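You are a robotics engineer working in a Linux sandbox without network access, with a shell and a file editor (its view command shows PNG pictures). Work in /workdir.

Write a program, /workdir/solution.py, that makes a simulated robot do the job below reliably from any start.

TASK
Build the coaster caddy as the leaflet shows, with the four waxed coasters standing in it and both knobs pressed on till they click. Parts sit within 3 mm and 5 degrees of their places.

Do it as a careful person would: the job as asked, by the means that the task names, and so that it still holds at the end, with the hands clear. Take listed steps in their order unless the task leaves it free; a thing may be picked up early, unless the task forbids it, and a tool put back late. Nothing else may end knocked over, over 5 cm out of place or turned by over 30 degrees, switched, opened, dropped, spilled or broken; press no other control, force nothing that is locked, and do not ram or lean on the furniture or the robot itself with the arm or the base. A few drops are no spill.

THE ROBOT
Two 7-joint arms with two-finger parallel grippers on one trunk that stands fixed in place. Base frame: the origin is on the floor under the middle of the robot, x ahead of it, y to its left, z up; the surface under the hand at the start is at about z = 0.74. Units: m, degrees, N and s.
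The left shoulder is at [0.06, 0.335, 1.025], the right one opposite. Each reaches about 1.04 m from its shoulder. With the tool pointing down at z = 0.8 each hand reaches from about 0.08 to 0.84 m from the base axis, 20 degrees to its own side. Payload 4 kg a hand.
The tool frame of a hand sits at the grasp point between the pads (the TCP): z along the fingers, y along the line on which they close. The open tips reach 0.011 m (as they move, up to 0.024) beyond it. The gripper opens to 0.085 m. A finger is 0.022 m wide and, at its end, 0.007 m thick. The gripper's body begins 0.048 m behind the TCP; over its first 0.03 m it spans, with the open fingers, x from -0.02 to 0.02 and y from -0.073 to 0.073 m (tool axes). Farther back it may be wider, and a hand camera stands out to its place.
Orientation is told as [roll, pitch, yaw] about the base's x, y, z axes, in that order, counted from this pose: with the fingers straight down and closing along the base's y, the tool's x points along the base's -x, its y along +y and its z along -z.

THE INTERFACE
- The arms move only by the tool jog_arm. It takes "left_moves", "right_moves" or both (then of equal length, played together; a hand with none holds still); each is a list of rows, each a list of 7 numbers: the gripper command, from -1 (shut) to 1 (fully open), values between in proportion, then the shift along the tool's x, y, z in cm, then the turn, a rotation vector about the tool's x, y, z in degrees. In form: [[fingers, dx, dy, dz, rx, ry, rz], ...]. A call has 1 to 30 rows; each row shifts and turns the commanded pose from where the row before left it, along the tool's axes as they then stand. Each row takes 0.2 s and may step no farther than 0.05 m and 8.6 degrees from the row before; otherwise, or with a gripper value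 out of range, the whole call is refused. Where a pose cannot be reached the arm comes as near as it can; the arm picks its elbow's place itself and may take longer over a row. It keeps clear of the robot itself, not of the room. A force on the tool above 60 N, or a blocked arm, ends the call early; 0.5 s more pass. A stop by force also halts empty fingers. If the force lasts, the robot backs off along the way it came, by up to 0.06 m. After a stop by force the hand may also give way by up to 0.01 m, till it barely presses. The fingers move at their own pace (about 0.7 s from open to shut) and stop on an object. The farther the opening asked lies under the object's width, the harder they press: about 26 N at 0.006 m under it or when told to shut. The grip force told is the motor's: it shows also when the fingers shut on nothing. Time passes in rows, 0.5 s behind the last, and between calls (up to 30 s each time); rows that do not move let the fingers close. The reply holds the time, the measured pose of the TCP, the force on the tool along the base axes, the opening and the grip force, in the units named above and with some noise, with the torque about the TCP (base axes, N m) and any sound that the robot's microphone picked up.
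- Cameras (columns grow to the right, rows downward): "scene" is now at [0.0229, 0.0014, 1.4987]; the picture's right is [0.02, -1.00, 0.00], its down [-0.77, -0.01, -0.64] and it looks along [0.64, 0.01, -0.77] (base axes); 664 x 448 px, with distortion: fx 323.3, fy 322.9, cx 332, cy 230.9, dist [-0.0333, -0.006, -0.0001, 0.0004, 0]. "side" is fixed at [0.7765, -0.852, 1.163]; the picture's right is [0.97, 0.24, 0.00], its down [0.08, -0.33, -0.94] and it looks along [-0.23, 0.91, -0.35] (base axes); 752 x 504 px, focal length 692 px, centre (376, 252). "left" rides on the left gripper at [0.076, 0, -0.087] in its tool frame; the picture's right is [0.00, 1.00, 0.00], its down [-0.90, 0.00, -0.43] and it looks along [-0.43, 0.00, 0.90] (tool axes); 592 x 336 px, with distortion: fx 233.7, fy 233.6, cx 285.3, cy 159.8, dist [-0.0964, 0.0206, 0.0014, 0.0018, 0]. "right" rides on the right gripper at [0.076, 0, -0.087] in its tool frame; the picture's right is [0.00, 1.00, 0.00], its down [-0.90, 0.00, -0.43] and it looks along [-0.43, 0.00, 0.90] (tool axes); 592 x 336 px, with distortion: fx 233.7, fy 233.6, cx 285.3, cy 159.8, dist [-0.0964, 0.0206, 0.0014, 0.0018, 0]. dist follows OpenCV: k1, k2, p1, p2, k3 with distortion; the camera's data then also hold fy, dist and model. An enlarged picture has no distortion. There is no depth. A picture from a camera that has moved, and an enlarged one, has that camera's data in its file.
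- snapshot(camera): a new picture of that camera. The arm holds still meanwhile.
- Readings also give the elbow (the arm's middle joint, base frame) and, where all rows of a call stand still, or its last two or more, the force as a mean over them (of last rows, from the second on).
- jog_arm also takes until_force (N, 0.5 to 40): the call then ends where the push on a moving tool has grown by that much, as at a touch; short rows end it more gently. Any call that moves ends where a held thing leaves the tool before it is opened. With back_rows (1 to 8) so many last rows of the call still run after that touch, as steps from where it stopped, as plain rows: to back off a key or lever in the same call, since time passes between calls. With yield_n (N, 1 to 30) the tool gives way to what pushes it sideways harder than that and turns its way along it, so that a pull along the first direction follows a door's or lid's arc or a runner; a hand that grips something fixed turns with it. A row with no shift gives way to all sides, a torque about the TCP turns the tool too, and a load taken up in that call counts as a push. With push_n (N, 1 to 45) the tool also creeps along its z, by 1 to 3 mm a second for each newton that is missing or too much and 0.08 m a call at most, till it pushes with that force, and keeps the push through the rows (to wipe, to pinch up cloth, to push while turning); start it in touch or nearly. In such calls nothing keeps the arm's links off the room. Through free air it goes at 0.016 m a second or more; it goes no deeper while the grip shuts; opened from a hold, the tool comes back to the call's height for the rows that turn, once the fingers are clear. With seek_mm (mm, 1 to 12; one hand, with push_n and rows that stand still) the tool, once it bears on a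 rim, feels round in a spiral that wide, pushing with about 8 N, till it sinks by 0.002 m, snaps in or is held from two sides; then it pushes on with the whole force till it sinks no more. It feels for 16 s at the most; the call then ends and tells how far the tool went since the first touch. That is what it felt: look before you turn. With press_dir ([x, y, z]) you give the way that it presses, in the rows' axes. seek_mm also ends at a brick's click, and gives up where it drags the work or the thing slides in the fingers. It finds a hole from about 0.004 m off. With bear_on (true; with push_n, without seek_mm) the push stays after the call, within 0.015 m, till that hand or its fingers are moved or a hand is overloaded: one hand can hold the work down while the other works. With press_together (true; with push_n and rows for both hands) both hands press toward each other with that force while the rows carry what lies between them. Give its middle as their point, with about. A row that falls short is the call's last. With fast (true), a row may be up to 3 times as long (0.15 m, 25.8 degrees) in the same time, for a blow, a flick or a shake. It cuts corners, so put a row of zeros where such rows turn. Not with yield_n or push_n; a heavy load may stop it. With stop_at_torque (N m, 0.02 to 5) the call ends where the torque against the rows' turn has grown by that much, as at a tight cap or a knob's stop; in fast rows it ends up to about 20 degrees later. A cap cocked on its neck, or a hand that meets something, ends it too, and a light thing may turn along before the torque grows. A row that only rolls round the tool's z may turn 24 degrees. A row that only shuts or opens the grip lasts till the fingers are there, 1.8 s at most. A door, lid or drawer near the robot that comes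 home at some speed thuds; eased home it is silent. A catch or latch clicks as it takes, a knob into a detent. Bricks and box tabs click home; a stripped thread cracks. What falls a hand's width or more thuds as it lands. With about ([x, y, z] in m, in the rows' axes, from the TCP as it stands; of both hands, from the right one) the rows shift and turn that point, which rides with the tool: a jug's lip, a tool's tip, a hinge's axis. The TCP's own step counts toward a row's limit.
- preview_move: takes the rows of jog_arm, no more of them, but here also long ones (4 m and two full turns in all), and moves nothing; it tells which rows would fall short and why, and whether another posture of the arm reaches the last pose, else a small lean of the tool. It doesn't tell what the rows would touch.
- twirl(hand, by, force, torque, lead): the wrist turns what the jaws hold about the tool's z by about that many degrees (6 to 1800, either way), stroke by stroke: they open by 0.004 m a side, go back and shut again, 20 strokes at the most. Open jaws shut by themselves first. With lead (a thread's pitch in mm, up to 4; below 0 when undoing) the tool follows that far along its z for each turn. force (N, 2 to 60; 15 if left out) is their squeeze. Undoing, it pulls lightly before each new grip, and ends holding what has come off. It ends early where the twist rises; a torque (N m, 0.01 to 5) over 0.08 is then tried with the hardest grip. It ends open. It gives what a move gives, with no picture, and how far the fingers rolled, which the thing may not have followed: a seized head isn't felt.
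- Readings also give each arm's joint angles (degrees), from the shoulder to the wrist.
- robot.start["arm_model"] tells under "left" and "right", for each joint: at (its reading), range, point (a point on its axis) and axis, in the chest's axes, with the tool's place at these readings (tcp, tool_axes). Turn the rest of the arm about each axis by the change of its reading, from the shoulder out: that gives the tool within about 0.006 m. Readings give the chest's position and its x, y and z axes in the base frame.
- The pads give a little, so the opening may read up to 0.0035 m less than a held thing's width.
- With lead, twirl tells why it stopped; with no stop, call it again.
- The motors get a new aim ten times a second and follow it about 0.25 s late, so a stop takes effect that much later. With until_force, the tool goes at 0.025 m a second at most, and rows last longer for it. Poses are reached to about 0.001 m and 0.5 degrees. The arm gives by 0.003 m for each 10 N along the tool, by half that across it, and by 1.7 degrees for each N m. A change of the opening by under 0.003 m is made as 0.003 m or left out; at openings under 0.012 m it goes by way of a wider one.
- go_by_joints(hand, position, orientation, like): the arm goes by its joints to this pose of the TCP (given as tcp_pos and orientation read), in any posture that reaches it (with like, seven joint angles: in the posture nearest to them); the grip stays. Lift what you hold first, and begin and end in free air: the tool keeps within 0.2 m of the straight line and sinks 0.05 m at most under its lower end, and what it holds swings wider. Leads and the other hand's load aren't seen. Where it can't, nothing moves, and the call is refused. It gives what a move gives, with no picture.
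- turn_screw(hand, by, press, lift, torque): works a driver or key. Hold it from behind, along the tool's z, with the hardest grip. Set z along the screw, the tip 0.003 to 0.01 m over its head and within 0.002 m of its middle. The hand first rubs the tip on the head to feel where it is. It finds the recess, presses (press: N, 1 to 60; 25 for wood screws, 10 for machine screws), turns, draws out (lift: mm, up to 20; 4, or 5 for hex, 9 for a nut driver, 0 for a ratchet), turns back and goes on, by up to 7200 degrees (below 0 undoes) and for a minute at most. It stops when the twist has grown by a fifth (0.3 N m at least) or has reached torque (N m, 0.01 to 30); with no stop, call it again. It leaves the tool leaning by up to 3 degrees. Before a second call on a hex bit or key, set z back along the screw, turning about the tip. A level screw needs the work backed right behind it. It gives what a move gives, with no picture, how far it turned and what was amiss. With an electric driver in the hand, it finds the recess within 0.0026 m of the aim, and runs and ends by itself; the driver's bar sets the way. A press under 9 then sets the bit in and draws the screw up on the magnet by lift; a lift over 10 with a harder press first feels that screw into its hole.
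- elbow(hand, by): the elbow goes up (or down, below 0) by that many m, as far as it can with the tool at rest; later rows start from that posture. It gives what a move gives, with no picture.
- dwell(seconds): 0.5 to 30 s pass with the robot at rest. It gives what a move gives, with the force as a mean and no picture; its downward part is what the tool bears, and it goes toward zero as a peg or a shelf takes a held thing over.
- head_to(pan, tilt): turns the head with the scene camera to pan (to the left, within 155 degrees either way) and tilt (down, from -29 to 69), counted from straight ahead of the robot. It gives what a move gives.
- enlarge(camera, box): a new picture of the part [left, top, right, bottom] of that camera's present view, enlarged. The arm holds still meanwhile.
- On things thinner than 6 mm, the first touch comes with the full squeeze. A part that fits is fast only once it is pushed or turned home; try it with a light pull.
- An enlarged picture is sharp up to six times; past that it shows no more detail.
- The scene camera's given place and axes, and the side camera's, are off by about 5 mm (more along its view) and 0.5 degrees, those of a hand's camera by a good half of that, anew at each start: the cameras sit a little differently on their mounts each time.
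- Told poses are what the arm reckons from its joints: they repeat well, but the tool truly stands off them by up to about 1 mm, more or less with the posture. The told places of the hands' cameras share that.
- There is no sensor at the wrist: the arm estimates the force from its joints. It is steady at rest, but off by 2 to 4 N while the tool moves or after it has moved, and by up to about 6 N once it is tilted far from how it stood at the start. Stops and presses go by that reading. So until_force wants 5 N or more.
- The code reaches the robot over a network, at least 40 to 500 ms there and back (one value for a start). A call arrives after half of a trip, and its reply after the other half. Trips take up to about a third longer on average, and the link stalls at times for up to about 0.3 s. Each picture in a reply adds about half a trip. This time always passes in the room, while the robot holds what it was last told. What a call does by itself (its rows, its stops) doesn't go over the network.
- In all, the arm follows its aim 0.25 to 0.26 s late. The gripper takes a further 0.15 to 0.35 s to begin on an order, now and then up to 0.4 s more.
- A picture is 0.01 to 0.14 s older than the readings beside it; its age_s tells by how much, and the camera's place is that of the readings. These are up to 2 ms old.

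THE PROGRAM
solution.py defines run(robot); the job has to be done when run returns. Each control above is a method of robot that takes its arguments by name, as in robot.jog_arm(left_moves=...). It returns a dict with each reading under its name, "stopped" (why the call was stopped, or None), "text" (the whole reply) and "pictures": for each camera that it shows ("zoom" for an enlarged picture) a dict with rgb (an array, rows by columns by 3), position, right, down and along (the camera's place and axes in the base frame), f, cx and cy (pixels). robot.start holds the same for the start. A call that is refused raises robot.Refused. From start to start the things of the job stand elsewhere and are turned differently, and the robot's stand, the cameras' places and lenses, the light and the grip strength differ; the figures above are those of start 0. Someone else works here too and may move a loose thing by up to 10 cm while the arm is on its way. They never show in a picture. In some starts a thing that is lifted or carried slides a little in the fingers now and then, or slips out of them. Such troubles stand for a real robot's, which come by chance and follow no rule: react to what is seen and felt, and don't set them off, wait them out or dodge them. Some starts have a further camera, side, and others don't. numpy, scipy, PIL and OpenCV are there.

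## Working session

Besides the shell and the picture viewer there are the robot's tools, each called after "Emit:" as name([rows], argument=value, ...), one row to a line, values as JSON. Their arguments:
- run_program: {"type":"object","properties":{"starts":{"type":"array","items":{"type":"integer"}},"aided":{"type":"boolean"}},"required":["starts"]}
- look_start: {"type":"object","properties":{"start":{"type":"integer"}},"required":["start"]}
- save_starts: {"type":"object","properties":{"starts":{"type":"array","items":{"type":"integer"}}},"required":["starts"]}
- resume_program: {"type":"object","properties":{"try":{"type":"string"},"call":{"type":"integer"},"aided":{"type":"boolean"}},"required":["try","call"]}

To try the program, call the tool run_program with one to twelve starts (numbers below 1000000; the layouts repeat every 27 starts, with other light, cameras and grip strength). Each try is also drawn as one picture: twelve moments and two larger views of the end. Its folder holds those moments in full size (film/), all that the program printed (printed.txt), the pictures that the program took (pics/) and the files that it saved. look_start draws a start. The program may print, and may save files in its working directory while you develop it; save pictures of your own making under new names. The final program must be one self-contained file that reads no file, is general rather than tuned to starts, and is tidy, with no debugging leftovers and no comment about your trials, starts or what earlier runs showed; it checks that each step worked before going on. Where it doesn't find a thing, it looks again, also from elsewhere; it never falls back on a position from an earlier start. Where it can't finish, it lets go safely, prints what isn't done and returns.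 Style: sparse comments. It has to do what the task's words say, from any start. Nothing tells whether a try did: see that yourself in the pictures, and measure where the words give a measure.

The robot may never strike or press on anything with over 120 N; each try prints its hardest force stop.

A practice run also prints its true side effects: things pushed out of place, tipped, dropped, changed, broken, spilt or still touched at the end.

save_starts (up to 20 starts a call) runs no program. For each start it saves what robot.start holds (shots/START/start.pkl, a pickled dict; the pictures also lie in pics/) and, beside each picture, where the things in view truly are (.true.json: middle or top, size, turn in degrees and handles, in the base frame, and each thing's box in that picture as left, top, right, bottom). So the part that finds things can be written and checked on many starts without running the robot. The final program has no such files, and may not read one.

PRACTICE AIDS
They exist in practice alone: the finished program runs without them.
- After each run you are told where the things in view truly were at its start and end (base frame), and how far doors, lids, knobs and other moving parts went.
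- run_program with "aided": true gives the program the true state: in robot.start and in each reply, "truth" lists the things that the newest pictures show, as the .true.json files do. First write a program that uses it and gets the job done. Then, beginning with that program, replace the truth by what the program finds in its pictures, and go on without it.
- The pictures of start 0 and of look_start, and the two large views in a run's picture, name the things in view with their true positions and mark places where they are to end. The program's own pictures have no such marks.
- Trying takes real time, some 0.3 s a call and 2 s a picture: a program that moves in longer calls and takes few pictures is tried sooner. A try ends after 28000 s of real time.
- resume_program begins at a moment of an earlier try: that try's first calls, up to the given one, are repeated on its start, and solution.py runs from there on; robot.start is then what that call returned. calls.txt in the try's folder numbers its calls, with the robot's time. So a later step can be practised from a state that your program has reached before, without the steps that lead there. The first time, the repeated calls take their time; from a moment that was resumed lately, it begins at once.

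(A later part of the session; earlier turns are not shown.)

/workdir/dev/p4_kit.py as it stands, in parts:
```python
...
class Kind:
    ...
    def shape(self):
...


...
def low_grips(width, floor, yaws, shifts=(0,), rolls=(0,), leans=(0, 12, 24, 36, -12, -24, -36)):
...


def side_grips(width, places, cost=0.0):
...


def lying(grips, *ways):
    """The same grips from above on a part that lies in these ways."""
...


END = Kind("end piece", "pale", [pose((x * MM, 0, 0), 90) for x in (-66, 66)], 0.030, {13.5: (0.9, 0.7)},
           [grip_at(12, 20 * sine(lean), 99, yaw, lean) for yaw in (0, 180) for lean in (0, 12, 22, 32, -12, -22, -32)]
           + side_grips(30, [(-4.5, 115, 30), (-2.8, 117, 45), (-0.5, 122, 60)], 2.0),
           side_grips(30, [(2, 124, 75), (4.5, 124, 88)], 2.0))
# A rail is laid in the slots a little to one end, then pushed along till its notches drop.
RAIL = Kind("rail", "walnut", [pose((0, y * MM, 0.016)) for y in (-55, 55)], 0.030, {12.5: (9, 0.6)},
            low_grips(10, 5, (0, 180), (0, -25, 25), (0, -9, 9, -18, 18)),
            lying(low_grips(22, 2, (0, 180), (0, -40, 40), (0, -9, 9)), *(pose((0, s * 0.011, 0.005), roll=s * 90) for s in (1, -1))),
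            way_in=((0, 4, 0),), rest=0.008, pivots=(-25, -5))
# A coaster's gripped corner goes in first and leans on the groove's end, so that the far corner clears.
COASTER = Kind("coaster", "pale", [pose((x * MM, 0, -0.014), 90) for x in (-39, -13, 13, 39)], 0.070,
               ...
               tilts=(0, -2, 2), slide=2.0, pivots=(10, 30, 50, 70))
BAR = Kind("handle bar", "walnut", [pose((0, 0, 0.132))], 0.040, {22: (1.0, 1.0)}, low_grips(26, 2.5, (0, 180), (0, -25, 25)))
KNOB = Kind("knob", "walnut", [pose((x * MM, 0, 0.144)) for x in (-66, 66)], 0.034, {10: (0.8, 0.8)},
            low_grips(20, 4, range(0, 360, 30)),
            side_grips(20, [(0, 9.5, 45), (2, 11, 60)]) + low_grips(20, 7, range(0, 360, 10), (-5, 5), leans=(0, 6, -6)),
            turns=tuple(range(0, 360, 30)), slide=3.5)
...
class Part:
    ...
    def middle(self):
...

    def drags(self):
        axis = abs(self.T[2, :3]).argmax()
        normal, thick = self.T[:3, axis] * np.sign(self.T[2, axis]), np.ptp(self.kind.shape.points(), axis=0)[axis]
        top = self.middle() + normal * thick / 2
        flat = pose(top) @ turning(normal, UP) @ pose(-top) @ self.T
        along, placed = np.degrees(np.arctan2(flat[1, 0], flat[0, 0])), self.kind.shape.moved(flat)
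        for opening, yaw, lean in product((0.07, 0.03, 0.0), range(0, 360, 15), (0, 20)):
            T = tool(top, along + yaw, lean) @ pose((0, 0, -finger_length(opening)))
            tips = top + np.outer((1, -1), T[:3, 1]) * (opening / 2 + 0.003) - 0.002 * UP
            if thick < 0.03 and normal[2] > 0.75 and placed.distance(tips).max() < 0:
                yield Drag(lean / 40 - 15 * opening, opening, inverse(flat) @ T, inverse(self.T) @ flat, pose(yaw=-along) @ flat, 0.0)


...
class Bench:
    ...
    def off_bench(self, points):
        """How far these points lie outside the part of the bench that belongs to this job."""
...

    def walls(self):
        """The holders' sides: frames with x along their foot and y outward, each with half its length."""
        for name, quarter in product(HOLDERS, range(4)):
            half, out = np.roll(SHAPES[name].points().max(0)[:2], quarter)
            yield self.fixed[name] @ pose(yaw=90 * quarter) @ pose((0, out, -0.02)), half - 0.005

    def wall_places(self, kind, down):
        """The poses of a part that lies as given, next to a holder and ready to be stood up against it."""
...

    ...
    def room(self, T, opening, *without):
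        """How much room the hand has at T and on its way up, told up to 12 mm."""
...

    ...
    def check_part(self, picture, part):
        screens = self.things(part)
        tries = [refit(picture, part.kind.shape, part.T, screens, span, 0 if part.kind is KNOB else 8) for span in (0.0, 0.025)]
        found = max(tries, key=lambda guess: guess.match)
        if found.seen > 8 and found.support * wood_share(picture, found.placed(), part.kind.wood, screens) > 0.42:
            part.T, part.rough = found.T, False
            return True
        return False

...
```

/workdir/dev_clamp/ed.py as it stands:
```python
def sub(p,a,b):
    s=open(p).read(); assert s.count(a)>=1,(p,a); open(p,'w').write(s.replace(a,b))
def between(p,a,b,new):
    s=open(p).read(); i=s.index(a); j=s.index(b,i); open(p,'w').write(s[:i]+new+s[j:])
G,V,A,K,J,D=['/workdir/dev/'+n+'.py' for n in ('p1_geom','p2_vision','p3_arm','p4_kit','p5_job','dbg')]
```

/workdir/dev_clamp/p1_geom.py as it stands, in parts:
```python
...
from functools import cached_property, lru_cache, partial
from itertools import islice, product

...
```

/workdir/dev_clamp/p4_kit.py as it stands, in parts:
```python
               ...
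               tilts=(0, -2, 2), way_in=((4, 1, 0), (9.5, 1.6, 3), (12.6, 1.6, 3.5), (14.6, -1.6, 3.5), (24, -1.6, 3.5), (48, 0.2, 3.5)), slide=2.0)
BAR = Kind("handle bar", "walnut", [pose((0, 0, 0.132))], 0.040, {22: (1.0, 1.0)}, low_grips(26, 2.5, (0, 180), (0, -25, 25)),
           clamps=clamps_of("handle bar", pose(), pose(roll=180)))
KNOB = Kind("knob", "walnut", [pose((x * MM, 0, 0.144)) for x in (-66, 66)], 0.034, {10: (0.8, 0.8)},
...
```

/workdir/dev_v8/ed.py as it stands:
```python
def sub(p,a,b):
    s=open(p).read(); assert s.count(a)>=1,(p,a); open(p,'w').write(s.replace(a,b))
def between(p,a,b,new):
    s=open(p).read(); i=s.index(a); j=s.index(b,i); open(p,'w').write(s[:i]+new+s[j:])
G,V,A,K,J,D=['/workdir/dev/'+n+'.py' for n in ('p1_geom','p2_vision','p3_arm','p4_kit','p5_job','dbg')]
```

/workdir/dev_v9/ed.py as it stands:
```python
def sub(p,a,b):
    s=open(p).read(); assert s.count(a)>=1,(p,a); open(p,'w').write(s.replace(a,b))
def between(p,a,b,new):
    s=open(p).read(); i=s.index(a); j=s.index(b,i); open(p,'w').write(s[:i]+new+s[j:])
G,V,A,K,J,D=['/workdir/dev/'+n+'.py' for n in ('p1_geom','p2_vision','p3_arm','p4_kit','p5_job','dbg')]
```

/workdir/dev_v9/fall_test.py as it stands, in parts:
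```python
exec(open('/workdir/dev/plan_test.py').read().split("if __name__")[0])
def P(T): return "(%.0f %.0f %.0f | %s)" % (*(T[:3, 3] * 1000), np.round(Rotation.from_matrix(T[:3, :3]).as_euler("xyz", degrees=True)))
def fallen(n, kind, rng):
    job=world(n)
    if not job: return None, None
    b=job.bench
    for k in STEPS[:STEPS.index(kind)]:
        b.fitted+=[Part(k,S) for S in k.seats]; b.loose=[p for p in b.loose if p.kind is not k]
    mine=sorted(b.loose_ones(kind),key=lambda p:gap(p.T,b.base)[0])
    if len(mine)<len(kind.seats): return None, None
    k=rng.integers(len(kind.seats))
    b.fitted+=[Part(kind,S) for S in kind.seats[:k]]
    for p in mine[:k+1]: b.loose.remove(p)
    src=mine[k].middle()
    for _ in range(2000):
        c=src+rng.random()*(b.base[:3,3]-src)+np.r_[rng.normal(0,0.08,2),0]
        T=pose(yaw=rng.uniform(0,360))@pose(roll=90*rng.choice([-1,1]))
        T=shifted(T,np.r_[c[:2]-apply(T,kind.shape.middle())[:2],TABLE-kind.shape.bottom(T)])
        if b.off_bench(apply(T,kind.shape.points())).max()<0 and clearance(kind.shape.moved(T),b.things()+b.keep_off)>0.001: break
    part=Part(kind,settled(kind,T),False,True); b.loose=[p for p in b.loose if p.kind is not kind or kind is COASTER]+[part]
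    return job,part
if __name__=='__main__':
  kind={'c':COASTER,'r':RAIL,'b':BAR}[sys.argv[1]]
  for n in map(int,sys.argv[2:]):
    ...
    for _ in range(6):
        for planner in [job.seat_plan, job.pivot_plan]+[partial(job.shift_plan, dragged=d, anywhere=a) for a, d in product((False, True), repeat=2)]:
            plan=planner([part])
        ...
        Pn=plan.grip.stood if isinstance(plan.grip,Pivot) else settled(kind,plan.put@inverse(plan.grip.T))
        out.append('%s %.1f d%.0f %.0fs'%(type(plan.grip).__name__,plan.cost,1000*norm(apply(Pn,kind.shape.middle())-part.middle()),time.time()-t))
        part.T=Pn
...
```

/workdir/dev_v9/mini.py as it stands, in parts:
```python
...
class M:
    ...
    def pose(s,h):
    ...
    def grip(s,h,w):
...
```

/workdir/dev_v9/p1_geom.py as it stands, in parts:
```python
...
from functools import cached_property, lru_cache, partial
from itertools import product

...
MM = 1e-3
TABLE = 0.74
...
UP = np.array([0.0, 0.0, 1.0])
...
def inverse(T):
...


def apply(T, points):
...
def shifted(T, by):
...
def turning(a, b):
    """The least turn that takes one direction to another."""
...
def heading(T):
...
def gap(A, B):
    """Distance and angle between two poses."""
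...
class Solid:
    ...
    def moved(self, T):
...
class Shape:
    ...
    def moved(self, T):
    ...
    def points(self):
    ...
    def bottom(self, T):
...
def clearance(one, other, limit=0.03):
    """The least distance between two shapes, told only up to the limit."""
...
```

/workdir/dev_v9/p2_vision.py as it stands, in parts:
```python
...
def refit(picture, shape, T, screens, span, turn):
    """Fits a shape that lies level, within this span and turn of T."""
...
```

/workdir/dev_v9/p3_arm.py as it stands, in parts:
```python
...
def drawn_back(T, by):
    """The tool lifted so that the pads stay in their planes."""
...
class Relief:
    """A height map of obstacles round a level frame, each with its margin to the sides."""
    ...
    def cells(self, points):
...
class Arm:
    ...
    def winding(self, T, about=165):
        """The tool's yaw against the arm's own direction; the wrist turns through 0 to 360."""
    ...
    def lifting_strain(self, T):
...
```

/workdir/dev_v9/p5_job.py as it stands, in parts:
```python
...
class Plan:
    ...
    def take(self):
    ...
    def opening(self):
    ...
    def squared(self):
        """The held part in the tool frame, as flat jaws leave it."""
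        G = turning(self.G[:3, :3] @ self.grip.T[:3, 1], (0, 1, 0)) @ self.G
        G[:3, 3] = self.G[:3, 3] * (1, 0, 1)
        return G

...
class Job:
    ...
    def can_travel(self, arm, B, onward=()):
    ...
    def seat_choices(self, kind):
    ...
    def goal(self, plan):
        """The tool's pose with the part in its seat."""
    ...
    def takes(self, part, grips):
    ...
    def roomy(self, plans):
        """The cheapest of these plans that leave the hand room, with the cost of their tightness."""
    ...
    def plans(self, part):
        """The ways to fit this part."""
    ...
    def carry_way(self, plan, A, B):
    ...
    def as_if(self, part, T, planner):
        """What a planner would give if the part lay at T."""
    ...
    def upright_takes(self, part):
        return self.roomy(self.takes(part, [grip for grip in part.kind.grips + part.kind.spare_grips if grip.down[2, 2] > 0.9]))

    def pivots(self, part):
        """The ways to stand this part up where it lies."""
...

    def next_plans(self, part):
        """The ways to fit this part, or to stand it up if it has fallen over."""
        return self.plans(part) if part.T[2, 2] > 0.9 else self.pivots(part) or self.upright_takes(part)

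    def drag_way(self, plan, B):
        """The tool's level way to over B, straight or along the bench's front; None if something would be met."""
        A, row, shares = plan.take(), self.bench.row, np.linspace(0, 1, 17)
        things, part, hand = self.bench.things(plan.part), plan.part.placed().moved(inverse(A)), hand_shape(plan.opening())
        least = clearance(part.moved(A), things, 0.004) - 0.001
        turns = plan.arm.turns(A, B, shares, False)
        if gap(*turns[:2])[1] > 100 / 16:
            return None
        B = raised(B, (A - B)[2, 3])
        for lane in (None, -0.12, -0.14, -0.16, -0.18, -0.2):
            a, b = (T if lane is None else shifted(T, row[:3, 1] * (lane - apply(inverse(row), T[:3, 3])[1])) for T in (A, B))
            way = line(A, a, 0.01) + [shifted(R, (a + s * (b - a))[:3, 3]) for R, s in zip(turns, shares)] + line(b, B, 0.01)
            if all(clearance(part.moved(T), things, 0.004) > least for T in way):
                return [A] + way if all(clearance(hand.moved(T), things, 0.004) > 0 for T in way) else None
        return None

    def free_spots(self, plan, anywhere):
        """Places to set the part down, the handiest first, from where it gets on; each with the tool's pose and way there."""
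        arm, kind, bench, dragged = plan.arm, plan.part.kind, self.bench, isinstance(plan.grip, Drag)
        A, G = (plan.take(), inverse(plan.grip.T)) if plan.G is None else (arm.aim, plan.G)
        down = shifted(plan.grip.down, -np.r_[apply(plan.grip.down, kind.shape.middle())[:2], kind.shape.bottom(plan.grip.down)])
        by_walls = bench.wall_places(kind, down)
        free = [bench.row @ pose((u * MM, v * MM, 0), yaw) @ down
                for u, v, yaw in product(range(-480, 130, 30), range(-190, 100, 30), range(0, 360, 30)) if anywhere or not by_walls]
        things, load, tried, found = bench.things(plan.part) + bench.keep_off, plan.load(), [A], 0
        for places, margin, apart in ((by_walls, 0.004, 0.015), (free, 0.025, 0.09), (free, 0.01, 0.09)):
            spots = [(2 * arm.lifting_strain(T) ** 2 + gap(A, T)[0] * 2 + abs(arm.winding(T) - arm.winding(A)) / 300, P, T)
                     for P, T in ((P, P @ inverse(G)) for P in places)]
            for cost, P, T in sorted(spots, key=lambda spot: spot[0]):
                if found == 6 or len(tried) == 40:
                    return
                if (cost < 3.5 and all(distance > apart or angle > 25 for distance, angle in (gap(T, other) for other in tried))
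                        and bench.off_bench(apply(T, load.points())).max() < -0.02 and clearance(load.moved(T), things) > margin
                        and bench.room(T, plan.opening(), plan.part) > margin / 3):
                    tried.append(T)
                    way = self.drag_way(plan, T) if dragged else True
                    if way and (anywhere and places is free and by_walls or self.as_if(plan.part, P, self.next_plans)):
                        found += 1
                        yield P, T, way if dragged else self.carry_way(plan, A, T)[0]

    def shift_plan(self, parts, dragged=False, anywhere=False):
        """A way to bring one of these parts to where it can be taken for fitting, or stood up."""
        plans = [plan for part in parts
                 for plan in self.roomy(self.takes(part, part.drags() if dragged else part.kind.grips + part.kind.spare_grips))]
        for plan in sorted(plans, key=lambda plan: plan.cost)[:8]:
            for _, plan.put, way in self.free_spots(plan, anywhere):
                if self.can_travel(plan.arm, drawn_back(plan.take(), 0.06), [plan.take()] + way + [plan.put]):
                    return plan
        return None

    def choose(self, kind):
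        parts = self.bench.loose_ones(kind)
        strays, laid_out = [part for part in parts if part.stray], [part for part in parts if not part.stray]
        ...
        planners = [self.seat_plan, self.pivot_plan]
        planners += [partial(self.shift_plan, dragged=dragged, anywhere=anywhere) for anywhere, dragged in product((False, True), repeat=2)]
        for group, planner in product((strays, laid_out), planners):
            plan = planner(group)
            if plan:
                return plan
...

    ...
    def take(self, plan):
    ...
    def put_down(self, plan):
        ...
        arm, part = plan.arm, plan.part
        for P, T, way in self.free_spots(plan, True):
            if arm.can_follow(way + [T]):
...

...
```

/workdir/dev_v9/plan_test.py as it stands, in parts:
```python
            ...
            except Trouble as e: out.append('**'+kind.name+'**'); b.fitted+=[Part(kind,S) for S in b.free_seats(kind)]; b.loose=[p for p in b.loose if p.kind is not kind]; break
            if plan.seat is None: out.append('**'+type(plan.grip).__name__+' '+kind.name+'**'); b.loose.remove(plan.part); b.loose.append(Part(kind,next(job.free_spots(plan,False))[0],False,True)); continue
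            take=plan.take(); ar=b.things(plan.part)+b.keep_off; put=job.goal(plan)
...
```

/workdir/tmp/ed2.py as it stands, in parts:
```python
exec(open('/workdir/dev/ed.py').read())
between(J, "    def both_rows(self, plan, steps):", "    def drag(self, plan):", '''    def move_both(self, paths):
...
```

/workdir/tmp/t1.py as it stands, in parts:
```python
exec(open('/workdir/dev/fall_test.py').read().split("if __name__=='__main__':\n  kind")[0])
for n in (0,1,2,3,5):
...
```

```bash
cd /workdir && cat > tmp/ed1.py <<'E'
exec(open('/workdir/dev/ed.py').read())
sub(J,"""        G[:3, 3] = self.G[:3, 3] * (1, 0, 1)
""","""        G[:3, 3] = self.G[0, 3], -G[1, :3] @ self.grip.T[:3, 3], self.G[2, 3]
""")
sub(K,"""END = Kind(""","""def toppling(width, height, *ways):
    \"\"\"Grips on a part that stands in one of these wrong ways, to let it fall on its side.\"\"\"
    grips = lying(low_grips(width, height - 8, (0, 180), leans=(0, 12, -12)), *ways)
    return [replace(grip, down=pose(roll=roll) @ grip.down) for grip in grips for roll in (35, -35)]


END = Kind(""")
sub(K,"""           side_grips(30, [(2, 124, 75), (4.5, 124, 88)], 2.0))""","""           side_grips(30, [(2, 124, 75), (4.5, 124, 88)], 2.0)
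           + lying(low_grips(30, 2, (0, 180)), *(pose((-0.123, 0, 0.006), s * 90, roll=s * 90) for s in (1, -1))))""")
sub(K,"""for s in (1, -1))),
            way_in=((0, 4, 0),)""","""for s in (1, -1)))
            + toppling(10, 22, pose((0, 0, 0.022), roll=180)),
            way_in=((0, 4, 0),)""")
sub(K,"""low_grips(26, 2.5, (0, 180), (0, -25, 25)))""","""low_grips(26, 2.5, (0, 180), (0, -25, 25)),
           toppling(12, 26, *(pose((0, s * 0.006, 0.013), roll=s * 90) for s in (1, -1))))""")
sub(K,"""        tries = [refit(picture, part.kind.shape, part.T, screens, span, 0 if part.kind is KNOB else 8) for span in (0.0, 0.025)]
""","""        ways = [part.T] + [part.T @ pose((0, 0, 0.022), roll=180)] * (part.kind is RAIL and part.stray)
        tries = [refit(picture, part.kind.shape, T, screens, span, 0 if part.kind is KNOB else 8) for T in ways for span in (0.0, 0.025)]
""")
sub(J,"""        return self.plans(part) if part.T[2, 2] > 0.9 else self.pivots(part) or self.upright_takes(part)
""","""        if part.T[2, 2] > 0.9 or part.kind is END:
            return self.plans(part)
        return self.pivots(part) or self.upright_takes(part)
""")
between(J,"    def free_spots(self, plan, anywhere):","    def shift_plan(","""    def free_spots(self, plan, anywhere):
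        \"\"\"Places to set the part down, first the handiest from where it gets on; each with the tool's pose and way there.\"\"\"
        arm, kind, bench, dragged = plan.arm, plan.part.kind, self.bench, isinstance(plan.grip, Drag)
        A, G = (plan.take(), inverse(plan.grip.T)) if plan.G is None else (arm.aim, plan.G)
        down = shifted(plan.grip.down, -np.r_[apply(plan.grip.down, kind.shape.middle())[:2], kind.shape.bottom(plan.grip.down)])
        by_walls = bench.wall_places(kind, down)
        free = [bench.row @ pose((u * MM, v * MM, 0), yaw) @ down
                for u, v, yaw in product(range(-480, 130, 30), range(-190, 100, 30), range(0, 360, 30))]
        rounds = [(by_walls, 0.004, True)] if by_walls else [(free, 0.025, True), (free, 0.01, True)]
        things, load = bench.things(plan.part) + bench.keep_off, plan.load()
        for places, margin, gets_on in rounds + [(free, 0.025, False), (free, 0.01, False)] * anywhere:
            spots = [(2 * arm.lifting_strain(T) ** 2 + gap(A, T)[0] * 2 + abs(arm.winding(T) - arm.winding(A)) / 300, P, T)
                     for P, T in ((P, P @ inverse(G)) for P in places)]
            apart, tried = 0.09 if places is free else 0.015, [A]
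            for cost, P, T in sorted(spots, key=lambda spot: spot[0]):
                if (cost < 3.5 and len(tried) < 30 and all(d > apart or angle > 25 for d, angle in (gap(T, other) for other in tried))
                        and bench.off_bench(apply(T, load.points())).max() < -0.02 and clearance(load.moved(T), things) > margin
                        and bench.room(T, plan.opening(), plan.part) > margin / 3):
                    tried.append(T)
                    way = self.drag_way(plan, T) if dragged else True
                    if way and (not gets_on or self.as_if(plan.part, P, self.next_plans)):
                        yield P, T, way if dragged else self.carry_way(plan, A, T)[0]

""")
sub(J,"for _, plan.put, way in self.free_spots(plan, anywhere):","for _, plan.put, way in islice(self.free_spots(plan, anywhere), 6):")
sub(J,"for P, T, way in self.free_spots(plan, True):","for P, T, way in islice(self.free_spots(plan, True), 12):")
sub(G,"from itertools import product","from itertools import islice, product")
p='/workdir/dev/fall_test.py'
sub(p,"""        T=shifted(T,np.r_[c[:2]-apply(T,kind.shape.middle())[:2],TABLE-kind.shape.bottom(T)])
""","""        if os.environ.get('UPS'): T=T@pose(roll=90*np.sign(T[2,1]))
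        T=shifted(T,np.r_[c[:2]-apply(T,kind.shape.middle())[:2],TABLE-kind.shape.bottom(T)])
        if os.environ.get('ONBASE'):
            T=shifted(T,np.r_[b.base[:2,3]+rng.normal(0,0.03,2)-apply(T,kind.shape.middle())[:2],0.0202])
            if clearance(kind.shape.moved(T),b.things()+b.keep_off)>0.0001: break
""")
sub(p,"'b':BAR}","'b':BAR,'e':END}")
sub(p,"""        out.append('%s %.1f d%.0f %.0fs'%(type(plan.grip).__name__,""","""        if 0.2<abs(Pn[2,2])<0.9: Pn=turning(Pn[:3,1]*np.sign(Pn[2,1]),UP)@shifted(Pn,-Pn[:3,3]) if kind is RAIL else pose(yaw=heading(Pn)); Pn=shifted(Pn,np.r_[apply(plan.put@inverse(plan.grip.T),kind.shape.middle())[:2]-apply(Pn,kind.shape.middle())[:2],TABLE-kind.shape.bottom(Pn)]); out.append('topple')
        out.append('%s%s %.1f d%.0f %.0fs'%(type(plan.grip).__name__,'^'*int(Pn[2,2]>.9),""")
E
python3 tmp/ed1.py && ./mk.sh && (python3 dev/fall_test.py e 0 1 2 3 4 5 6 7 8 9 10 11 12 13 > tmp/f1.txt 2>&1 & python3 dev/fall_test.py e 14 15 16 17 18 19 20 21 22 23 24 25 26 > tmp/f2.txt 2>&1; wait; cat tmp/f1.txt tmp/f2.txt)
```

```text
2309 solution.py
0 [986. -77.] seat10.2 1s
1 [ 579. -298.] Grip 1.9 d255 5s seat3.3 7s
2 [ 741. -286.] Grip 0.8 d52 3s seat5.4 7s
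3 [ 403. -221.] **NONE** 157s
4 [ 404. -326.] seat6.2 1s
5 [ 269. -413.] seat5.2 1s
6 [ 400. -156.] **NONE** 84s
7 [ 406. -399.] Grip 1.2 d103 19s seat5.0 23s
8 [ 592. -458.] **NONE** 141s
9 [ 423. -277.] seat3.5 1s
10 [ 640. -250.] **NONE** 76s
11 [ 389. -196.] seat4.6 3s
12 [ 288. -376.] seat3.4 1s
13 [ 568. -374.] seat5.5 2s
14 [ 480. -317.] seat3.0 1s
15 [ 365. -492.] Grip^ 5.1 d78 31s seat0.7 32s
16 [ 349. -447.] **NONE** 150s
17 [776. -53.] **NONE** 19s
18 [ 329. -408.] seat4.7 2s
19 [ 777. -275.] **NONE** 45s
20 [ 386. -385.] Drag -0.7 d10 3s seat4.3 4s
21 [ 265. -347.] seat3.4 2s
22 [ 839. -227.] **NONE** 75s
23 [ 586. -351.] seat5.4 3s
24 [ 519. -374.] **NONE** 68s
25 [ 688. -353.] seat3.8 2s
26 [ 314. -157.] **NONE** 89s
```

```bash
cd /workdir && cat > tmp/t1.py <<'E'
exec(open('/workdir/dev/fall_test.py').read().split("if __name__=='__main__':\n  kind")[0])
for n in map(int,sys.argv[1:]):
    rng=np.random.default_rng(n)
    job,part=fallen(n%27,END,rng)
    b=job.bench
    g=job.roomy(job.takes(part,END.grips+END.spare_grips)); d=job.roomy(job.takes(part,part.drags()))
    seats=[]
    for arm,grip in product(job.arms,END.grips[14:]):
        for seat,tilt,c in job.seat_choices(END):
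            plan=Plan(arm,part,grip,0,seat); s=arm.lifting_strain(job.goal(plan))
            if s<=1.1 and b.room(job.goal(plan),.034,part)>0: seats.append((arm.side[0],round(abs(np.degrees(np.arccos(-grip.T[2,2])))),round(s,1)))
    print(n,P(part.T),'fitted',len(b.fitted),'grips',[(p.arm.side[0],round(p.cost,1),round(p.grip.down[2,2])) for p in g],'drags',len(d),'seats',sorted(set(seats)))
    if g:
        t=time.time(); print('   ',[P(x[0]) for x in islice(job.free_spots(g[0],False),2)],[P(x[0]) for x in islice(job.free_spots(g[0],True),2)], time.time()-t)
E
python3 tmp/t1.py 3 6 8 10 16 > tmp/f1.txt & python3 tmp/t1.py 17 19 22 24 26 > tmp/f2.txt; wait; cat tmp/f1.txt tmp/f2.txt
```

```text
3 (342 -256 746 | [-90.   0. -60.]) fitted 1 grips [('r', np.float64(1.7), 0), ('l', np.float64(1.8), 0), ('l', np.float64(1.9), 0), ('l', np.float64(2.0), 0), ('l', np.float64(2.0), 0), ('l', np.float64(2.0), 0), ('r', np.float64(2.2), 0), ('l', np.float64(2.4), 0), ('r', np.float64(2.5), 0), ('l', np.float64(2.5), 0), ('l', np.float64(2.5), 0), ('r', np.float64(2.5), 0), ('r', np.float64(2.7), 0), ('r', np.float64(2.8), 0), ('l', np.float64(3.0), 0), ('l', np.float64(3.1), 0), ('r', np.float64(3.4), 0)] drags 6 seats [('l', 30, 0.0), ('l', 30, np.float64(0.8)), ('l', 45, 0.0), ('l', 60, np.float64(0.1)), ('r', 30, np.float64(0.2)), ('r', 30, np.float64(0.9)), ('r', 45, np.float64(0.5))]
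    [] [] 10.892917156219482
6 (381 -88 746 | [90.  0. 16.]) fitted 0 grips [] drags 9 seats [('l', 30, 0.0), ('l', 30, np.float64(0.6)), ('l', 45, 0.0), ('l', 45, np.float64(0.1)), ('l', 60, 0.0), ('l', 60, np.float64(0.5)), ('r', 30, 0.0), ('r', 30, np.float64(0.8)), ('r', 45, 0.0), ('r', 45, np.float64(0.1)), ('r', 60, 0.0), ('r', 60, np.float64(0.5))]
8 (658 -434 746 | [-90.   0. 110.]) fitted 1 grips [('r', np.float64(2.9), 0), ('r', np.float64(3.2), 0), ('r', np.float64(3.7), 0), ('r', np.float64(4.0), 0)] drags 23 seats [('l', 30, np.float64(0.1)), ('l', 30, np.float64(0.8)), ('l', 45, np.float64(0.6)), ('r', 30, 0.0), ('r', 45, 0.0), ('r', 60, 0.0)]
    [] [] 11.643712520599365
10 (649 -320 746 | [-90.   0.   8.]) fitted 1 grips [] drags 7 seats [('l', 30, 0.0), ('l', 30, np.float64(0.1)), ('l', 45, 0.0), ('r', 30, 0.0), ('r', 45, 0.0), ('r', 45, np.float64(0.4)), ('r', 60, 0.0)]
16 (416 -427 746 | [ 90.   0. -73.]) fitted 1 grips [('r', np.float64(0.7), 0), ('r', np.float64(0.9), 0), ('r', np.float64(1.2), 0), ('r', np.float64(1.2), 0), ('r', np.float64(1.3), 0), ('r', np.float64(1.4), 0)] drags 6 seats [('l', 30, np.float64(0.0)), ('l', 45, 0.0), ('r', 30, 0.0), ('r', 45, 0.0), ('r', 45, np.float64(0.1)), ('r', 60, 0.0)]
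    [] [] 12.046547651290894
17 (727 -2 746 | [90.  0. 43.]) fitted 1 grips [('l', np.float64(2.4), 0), ('l', np.float64(2.7), 0)] drags 0 seats [('l', 30, 0.0), ('l', 30, np.float64(0.5)), ('l', 45, np.float64(0.1)), ('r', 30, np.float64(1.0)), ('r', 45, np.float64(1.0))]
    [] [] 9.120955467224121
19 (728 -325 746 | [ 90.  -0. 136.]) fitted 1 grips [] drags 6 seats [('l', 30, 0.0), ('l', 45, 0.0), ('l', 60, 0.0), ('r', 30, np.float64(0.3)), ('r', 30, np.float64(0.6)), ('r', 45, np.float64(0.8)), ('r', 60, np.float64(0.1)), ('r', 60, np.float64(0.7))]
22 (777 -260 746 | [-90.   0. -62.]) fitted 1 grips [('r', np.float64(1.8), 0), ('r', np.float64(2.1), 0), ('r', np.float64(2.2), 0), ('r', np.float64(2.3), 0)] drags 6 seats [('l', 30, np.float64(0.1)), ('l', 30, np.float64(0.7)), ('l', 45, np.float64(0.3)), ('l', 45, np.float64(0.6)), ('l', 60, 0.0), ('l', 60, np.float64(0.5)), ('r', 30, np.float64(0.6)), ('r', 45, np.float64(0.4)), ('r', 60, np.float64(0.3))]
    [] [] 7.601226091384888
24 (508 -443 746 | [-90.   0. -10.]) fitted 0 grips [] drags 6 seats [('l', 30, 0.0), ('l', 30, np.float64(0.7)), ('l', 45, 0.0), ('l', 60, 0.0), ('r', 30, 0.0), ('r', 30, np.float64(0.1)), ('r', 30, np.float64(0.2)), ('r', 30, np.float64(0.3)), ('r', 45, 0.0), ('r', 45, np.float64(0.2)), ('r', 60, 0.0), ('r', 60, np.float64(0.7))]
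26 (289 -92 746 | [ -90.    0. -159.]) fitted 1 grips [] drags 9 seats [('l', 30, 0.0), ('l', 30, np.float64(0.5)), ('l', 45, 0.0), ('l', 60, 0.0), ('r', 30, 0.0), ('r', 30, np.float64(0.6)), ('r', 45, np.float64(0.0))]
```

```bash
cd /workdir && cat > tmp/ed1.py <<'E'
exec(open('/workdir/dev/ed.py').read())
sub(K,"""           + lying(low_grips(30, 2, (0, 180)), *(pose((-0.123, 0, 0.006), s * 90, roll=s * 90) for s in (1, -1))))""",
"""           + [grip for width, z in ((30, 124), (9, 145), (50, -12.5))
              for grip in lying(low_grips(width, 2, (0, 180)), *(pose((-z * MM, 0, 0.006), s * 90, roll=s * 90) for s in (1, -1)))])""")
sub(K,"""    def walls(self):""","""    def free_places(self, part, down, margin):
        \"\"\"Poses for a part that lies as given, well on the bench and clear of things.\"\"\"
        ground = Relief(self.row, self.off_bench, (self.things(part) + self.keep_off, margin))
        spots = apply(self.row, MM * np.array(list(product(range(-490, 140, 20), range(-180, 120, 20), [0]))))
        places = []
        for turned in (pose(yaw=heading(self.row) + yaw) @ down for yaw in range(0, 360, 30)):
            points = spots[:, None] + apply(turned, part.kind.shape.points())
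            free = (ground.top[(*np.moveaxis(ground.cells(points), -1, 0),)] < TABLE).all(1) & (self.off_bench(points).max(1) < 0.03)
            places += [shifted(turned, spot) for spot in spots[free]]
        return places

    def walls(self):""")
between(J,"        by_walls = bench.wall_places(kind, down)","            spots = [(2 * arm","""        by_walls = bench.wall_places(kind, down)
        rounds = [(0.004, True)] if by_walls else [(0.025, True), (0.007, True)]
        things, load = bench.things(plan.part) + bench.keep_off, plan.load()
        for margin, gets_on in rounds + [(0.025, False), (0.007, False)] * anywhere:
            places, apart = (by_walls, 0.015) if by_walls and gets_on else (bench.free_places(plan.part, down, margin), 0.07)
""")
sub(J,"            apart, tried = 0.09 if places is free else 0.015, [A]\n","            tried = [A]\n")
sub(J,"""                        and bench.off_bench(apply(T, load.points())).max() < -0.02 and clearance(load.moved(T), things) > margin
                        and bench.room(T, plan.opening(), plan.part) > margin / 3):""","""                        and clearance(load.moved(T), things) > margin and bench.room(T, plan.opening(), plan.part) > margin / 3):""")
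E
python3 tmp/ed1.py && ./mk.sh && (python3 dev/fall_test.py e 0 1 2 3 4 5 6 7 8 9 10 11 12 13 > tmp/f1.txt 2>&1 & python3 dev/fall_test.py e 14 15 16 17 18 19 20 21 22 23 24 25 26 > tmp/f2.txt 2>&1; wait; cat tmp/f1.txt tmp/f2.txt)
```

```text
2319 solution.py
0 [986. -77.] seat10.2 1s
1 [ 579. -298.] Grip 0.9 d254 1s seat3.2 3s
2 [ 741. -286.] Grip 0.4 d65 1s seat4.8 2s
3 [ 403. -221.] Grip 0.6 d79 1s seat4.5 1s
4 [ 404. -326.] seat6.2 1s
5 [ 269. -413.] seat5.2 1s
6 [ 400. -156.] Grip 0.6 d76 1s seat3.9 2s
7 [ 406. -399.] Grip 0.3 d110 1s seat5.6 1s
8 [ 592. -458.] Grip 0.9 d388 2s seat5.2 4s
9 [ 423. -277.] seat3.5 1s
10 [ 640. -250.] Grip 1.0 d290 1s seat3.1 3s
11 [ 389. -196.] seat4.6 3s
12 [ 288. -376.] seat3.4 1s
13 [ 568. -374.] seat5.5 2s
14 [ 480. -317.] seat3.0 2s
15 [ 365. -492.] Grip 0.4 d152 1s seat5.4 2s
16 [ 349. -447.] Grip 0.7 d59 1s seat6.4 2s
17 [776. -53.] Grip 2.2 d348 4s Grip 0.5 d20 13s Grip 0.5 d20 21s Grip 0.5 d20 30s Grip 0.5 d20 37s Grip 0.5 d20 45s 45s
18 [ 329. -408.] seat4.7 1s
19 [ 777. -275.] Grip 0.5 d77 1s seat4.0 2s
20 [ 386. -385.] Grip 0.8 d162 1s seat3.4 2s
21 [ 265. -347.] seat3.4 1s
22 [ 839. -227.] Grip 1.4 d129 2s seat3.3 3s
23 [ 586. -351.] seat5.4 2s
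24 [ 519. -374.] Grip 1.6 d244 1s seat3.7 3s
25 [ 688. -353.] seat3.8 1s
26 [ 314. -157.] Grip 0.5 d85 1s seat3.7 2s
```

```bash
cd /workdir && cat > tmp/ed1.py <<'E'
exec(open('/workdir/dev/ed.py').read())
between(J,"    def next_plans(self, part):","    def drag_way(","""    def next_plans(self, part):
        \"\"\"The ways to fit this part, or to stand it up if it has fallen over.\"\"\"
        return self.plans(part) or self.pivots(part)

""")
between(J,"    def free_spots(self, plan, anywhere):","    def choose(","""    def free_spots(self, plan, onward):
        \"\"\"The handiest places to set the part down from which that planner gets on; each with the tool's pose and way there.\"\"\"
        arm, part, bench, dragged = plan.arm, plan.part, self.bench, isinstance(plan.grip, Drag)
        A, G = (plan.take(), inverse(plan.grip.T)) if plan.G is None else (arm.aim, plan.G)
        down, shape = plan.grip.down, part.kind.shape
        down = shifted(down, -np.r_[apply(down, shape.middle())[:2], shape.bottom(down)])
        by_walls = bench.wall_places(part.kind, down) if onward == self.next_plans else []
        things, load = bench.things(part) + bench.keep_off, plan.load()
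        for margin in (0.004,) if by_walls else (0.025, 0.007):
            spots = [(2 * arm.lifting_strain(T) ** 2 + gap(A, T)[0] * 2 + abs(arm.winding(T) - arm.winding(A)) / 300, P, T)
                     for P, T in ((P, P @ inverse(G)) for P in by_walls or bench.free_places(part, down, margin))]
            apart, tried = 0.015 if by_walls else 0.07, [A]
            for cost, P, T in sorted(spots, key=lambda spot: spot[0]):
                if (cost < 3.5 and len(tried) < 30 and all(d > apart or angle > 25 for d, angle in (gap(T, other) for other in tried))
                        and clearance(load.moved(T), things) > margin and bench.room(T, plan.opening(), part) > margin / 3):
                    tried.append(T)
                    way = self.drag_way(plan, T) if dragged else True
                    if way and (not onward or self.as_if(part, P, onward)):
                        yield P, T, way if dragged else self.carry_way(plan, A, T)[0]

    def shift_plan(self, parts, onward, moves):
        \"\"\"A way to bring one of these parts, by one of its moves, to where that planner gets on.\"\"\"
        plans = [plan for part in parts for plan in self.roomy(self.takes(part, moves(part)))]
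        for plan in sorted(plans, key=lambda plan: plan.cost)[:6]:
            for _, plan.put, way in islice(self.free_spots(plan, onward), 6):
                if self.can_travel(plan.arm, drawn_back(plan.take(), 0.06), [plan.take()] + way + [plan.put]):
                    return plan
        return None

""")
sub(J,"""        planners += [partial(self.shift_plan, dragged=dragged, anywhere=anywhere) for anywhere, dragged in product((False, True), repeat=2)]
""","""        planners += [partial(self.shift_plan, onward=onward, moves=moves) for onward in (self.next_plans, self.upright_takes, None)
                     for moves in (Part.flat_grips, Part.upright_grips, Part.drags)]
""")
sub(J,"""        return self.roomy(self.takes(part, [grip for grip in part.kind.grips + part.kind.spare_grips if grip.down[2, 2] > 0.9]))""",
"""        return self.roomy(self.takes(part, part.upright_grips()))""")
sub(J,"for P, T, way in islice(self.free_spots(plan, True), 12):","for P, T, way in (spot for onward in (self.next_plans, None) for spot in islice(self.free_spots(plan, onward), 6)):")
sub(K,"""    def drags(self):""","""    def upright_grips(self):
        return [grip for grip in self.kind.grips + self.kind.spare_grips if grip.down[2, 2] > 0.9]

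    def flat_grips(self):
        return [grip for grip in self.kind.spare_grips if grip.down[2, 2] <= 0.9]

    def drags(self):""")
p='/workdir/dev/fall_test.py'
sub(p,"[partial(job.shift_plan, dragged=d, anywhere=a) for a, d in product((False, True), repeat=2)]","[partial(job.shift_plan, onward=o, moves=m) for o in (job.next_plans, job.upright_takes, None) for m in (Part.flat_grips, Part.upright_grips, Part.drags)]")
sub('/workdir/dev/plan_test.py',"job.free_spots(plan,False)","job.free_spots(plan,job.next_plans)")
E
python3 tmp/ed1.py && grep -n "spare_grips\|lying(\[grip_at(15" -A3 dev/p4_kit.py | sed -n 1,12p; ./mk.sh && (python3 dev/fall_test.py e 17 27 28 29 30 31 32 33 34 35 36 37 38 39 > tmp/f1.txt 2>&1 & python3 dev/fall_test.py e 40 41 42 43 44 45 46 47 48 49 50 51 52 53 > tmp/f2.txt 2>&1; wait; cat tmp/f1.txt tmp/f2.txt)
```

```text
48:    spare_grips: list = field(default_factory=list)  # to move it when it has fallen over or lies in a tight place
49-    turns: tuple = (0, 180)
50-    tilts: tuple = (0,)
51-    way_in: tuple = ((0, 0, 0),)  # at a height (mm): its shift (mm) and its slope toward the leading end
--
110:               lying([grip_at(15, x, 81, yaw, lean, cost=0.3) for yaw in (0, 180) for x, lean in
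111-                      ((0, 0), (-25, 0), (25, 0), (-35, 20), (35, -20), (-34, 45), (34, -45))],
112-                     *(pose((0, 0, 0.0475), pitch=a) @ pose((0, 0, -0.0475)) for a in (0, 90, 180, 270))),
113-               way_in=((4, 1, 0), (9.5, 1.6, 3), (12.6, 1.6, 3.5), (14.6, -1.6, 3.5), (24, -1.6, 3.5), (48, 0.2, 3.5)),
--
143:        return [grip for grip in self.kind.grips + self.kind.spare_grips if grip.down[2, 2] > 0.9]
144-
2322 solution.py
17 [776. -53.] Grip 2.2 d348 5s Grip^ 5.2 d112 8s seat0.9 10s
27 [919. -68.] **NONE** 0s
28 [ 342. -294.] seat3.8 2s
29 [ 815. -255.] Grip 0.6 d105 1s seat4.8 2s
30 [ 597. -313.] seat4.3 3s
31 [ 637. -329.] Grip 0.5 d223 1s seat4.0 3s
32 [ 543. -375.] Grip 0.4 d230 1s seat3.0 3s
33 [ 654. -259.] Grip 0.7 d305 1s seat3.6 3s
34 [ 342. -359.] seat3.9 3s
35 [ 281. -238.] seat3.9 1s
36 [ 411. -395.] seat3.9 2s
37 [ 396. -262.] seat3.3 3s
38 [ 387. -226.] seat3.3 2s
39 [ 304. -386.] seat3.4 3s
40 [ 342. -400.] seat4.1 2s
41 [ 518. -374.] seat4.2 1s
42 [ 295. -153.] Grip 0.5 d40 1s seat3.7 3s
43 [ 389. -393.] Grip 0.4 d85 1s seat5.2 4s
44 [656.   1.] **NONE** 11s
45 [ 602. -371.] Grip 0.6 d327 1s seat3.6 4s
46 [ 942. -113.] seat6.4 2s
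47 [ 359. -272.] seat3.6 3s
48 [ 290. -386.] seat5.0 2s
49 [ 698. -259.] seat7.4 2s
50 [ 640. -337.] Grip 0.4 d315 1s seat4.2 3s
51 [ 543. -359.] Grip 1.0 d268 1s seat3.7 4s
52 [ 431. -374.] Grip 1.0 d86 1s seat3.6 2s
53 [313. -91.] Grip 0.9 d58 1s seat3.7 3s
```

```bash
cd /workdir && (ONBASE=1 python3 dev/fall_test.py e 0 1 2 3 4 5 6 7 8 9 10 11 12 13 14 15 16 17 18 19 20 21 22 23 24 25 26 > tmp/f1.txt 2>&1 & (UPS=1 python3 dev/fall_test.py r 0 1 2 3 4 5 6 7;  python3 dev/fall_test.py b 0 1 2 3 4 5;  python3 dev/fall_test.py r 8 9 10 11 12 13;  python3 dev/fall_test.py c 30 31 32 33 34 35) > tmp/f2.txt 2>&1; wait; cat tmp/f1.txt tmp/f2.txt)
```

```text
Still running in the background as job /tmp/bash_jobs.1000/adc43233d3e4 (pid 14948).
```

```bash
cd /workdir && cat tmp/f1.txt tmp/f2.txt
```

```text
0 [691.  -8.] Grip^ 5.3 d239 5s seat1.6 6s
1 [490. -95.] Grip 0.7 d268 1s seat3.2 3s
2 [604.  39.] Grip 2.5 d269 1s seat3.8 4s
3 [ 520. -101.] seat4.9 1s
4 [474. -89.] Grip 0.5 d247 1s seat4.1 4s
5 [ 453. -225.] Grip 0.6 d227 1s seat3.0 2s
6 [550.  48.] seat6.3 2s
7 [480. -49.] Grip 1.7 d336 1s seat4.9 6s
8 [ 397. -198.] seat5.3 2s
9 [515. -82.] seat5.4 2s
10 [535. -18.] Grip 0.7 d188 1s seat3.6 3s
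11 [516.  49.] seat4.8 1s
12 [ 408. -110.] Grip 0.7 d307 1s seat6.0 2s
13 [ 426. -188.] seat5.1 2s
14 [638. -19.] seat4.9 1s
15 [ 481. -192.] Grip 0.6 d229 2s seat8.7 3s
16 [ 449. -284.] seat6.5 1s
17 [616. 105.] Grip 0.8 d175 8s Grip^ 4.1 d106 12s seat0.9 13s
18 [ 469. -146.] Grip 0.7 d285 2s seat4.0 3s
19 [645. -35.] Grip 0.5 d242 1s seat4.0 3s
20 [ 408. -132.] seat3.4 1s
21 [ 353. -221.] seat5.7 2s
22 [632.  27.] seat5.0 1s
23 [397. -46.] seat3.7 1s
24 [425. -74.] seat5.2 2s
25 [ 530. -192.] Grip 0.6 d227 1s seat3.6 2s
26 [471. -92.] seat4.9 2s
0 [613. -42.] Drag 0.3 d83 38s topple Grip 0.5 d45 101s Grip 0.5 d119 103s Pivot^ 0.4 d16 104s seat3.5 106s
1 [406.  49.] topple Grip 0.7 d274 71s Grip 0.5 d553 73s Pivot^ 0.9 d16 74s seat1.3 75s
2 [538.  -5.] topple Grip 1.5 d41 54s Grip 1.5 d234 56s Pivot^ 0.7 d13 56s seat1.2 57s
3 [456.  65.] topple Grip 0.6 d91 68s Grip 0.9 d47 69s Pivot^ 0.4 d16 70s seat1.3 71s
4 [409.  90.] topple Grip 0.5 d26 60s Grip 1.2 d245 62s Pivot^ 0.4 d13 62s seat1.5 64s
5 [362. -20.] Drag -0.6 d75 31s topple Grip 0.5 d45 102s Grip 0.4 d119 104s Pivot^ 1.0 d13 104s seat1.1 106s
6 [312. -43.] topple Grip 0.5 d143 92s Grip 1.1 d429 94s Pivot^ 0.4 d13 94s seat0.8 96s
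```

```bash
cd /workdir; cat tmp/f2.txt | cut -c1-220; ls /tmp/bash_jobs.1000/adc43233d3e4; ps aux | grep fall_test | head
```

```text
0 [613. -42.] Drag 0.3 d83 38s topple Grip 0.5 d45 101s Grip 0.5 d119 103s Pivot^ 0.4 d16 104s seat3.5 106s
1 [406.  49.] topple Grip 0.7 d274 71s Grip 0.5 d553 73s Pivot^ 0.9 d16 74s seat1.3 75s
2 [538.  -5.] topple Grip 1.5 d41 54s Grip 1.5 d234 56s Pivot^ 0.7 d13 56s seat1.2 57s
3 [456.  65.] topple Grip 0.6 d91 68s Grip 0.9 d47 69s Pivot^ 0.4 d16 70s seat1.3 71s
4 [409.  90.] topple Grip 0.5 d26 60s Grip 1.2 d245 62s Pivot^ 0.4 d13 62s seat1.5 64s
5 [362. -20.] Drag -0.6 d75 31s topple Grip 0.5 d45 102s Grip 0.4 d119 104s Pivot^ 1.0 d13 104s seat1.1 106s
6 [312. -43.] topple Grip 0.5 d143 92s Grip 1.1 d429 94s Pivot^ 0.4 d13 94s seat0.8 96s
pid
stderr
stdout
waiter
agent    14996  0.0  0.0   4320  2644 ?        S    14:19   0:00 grep fall_test
```

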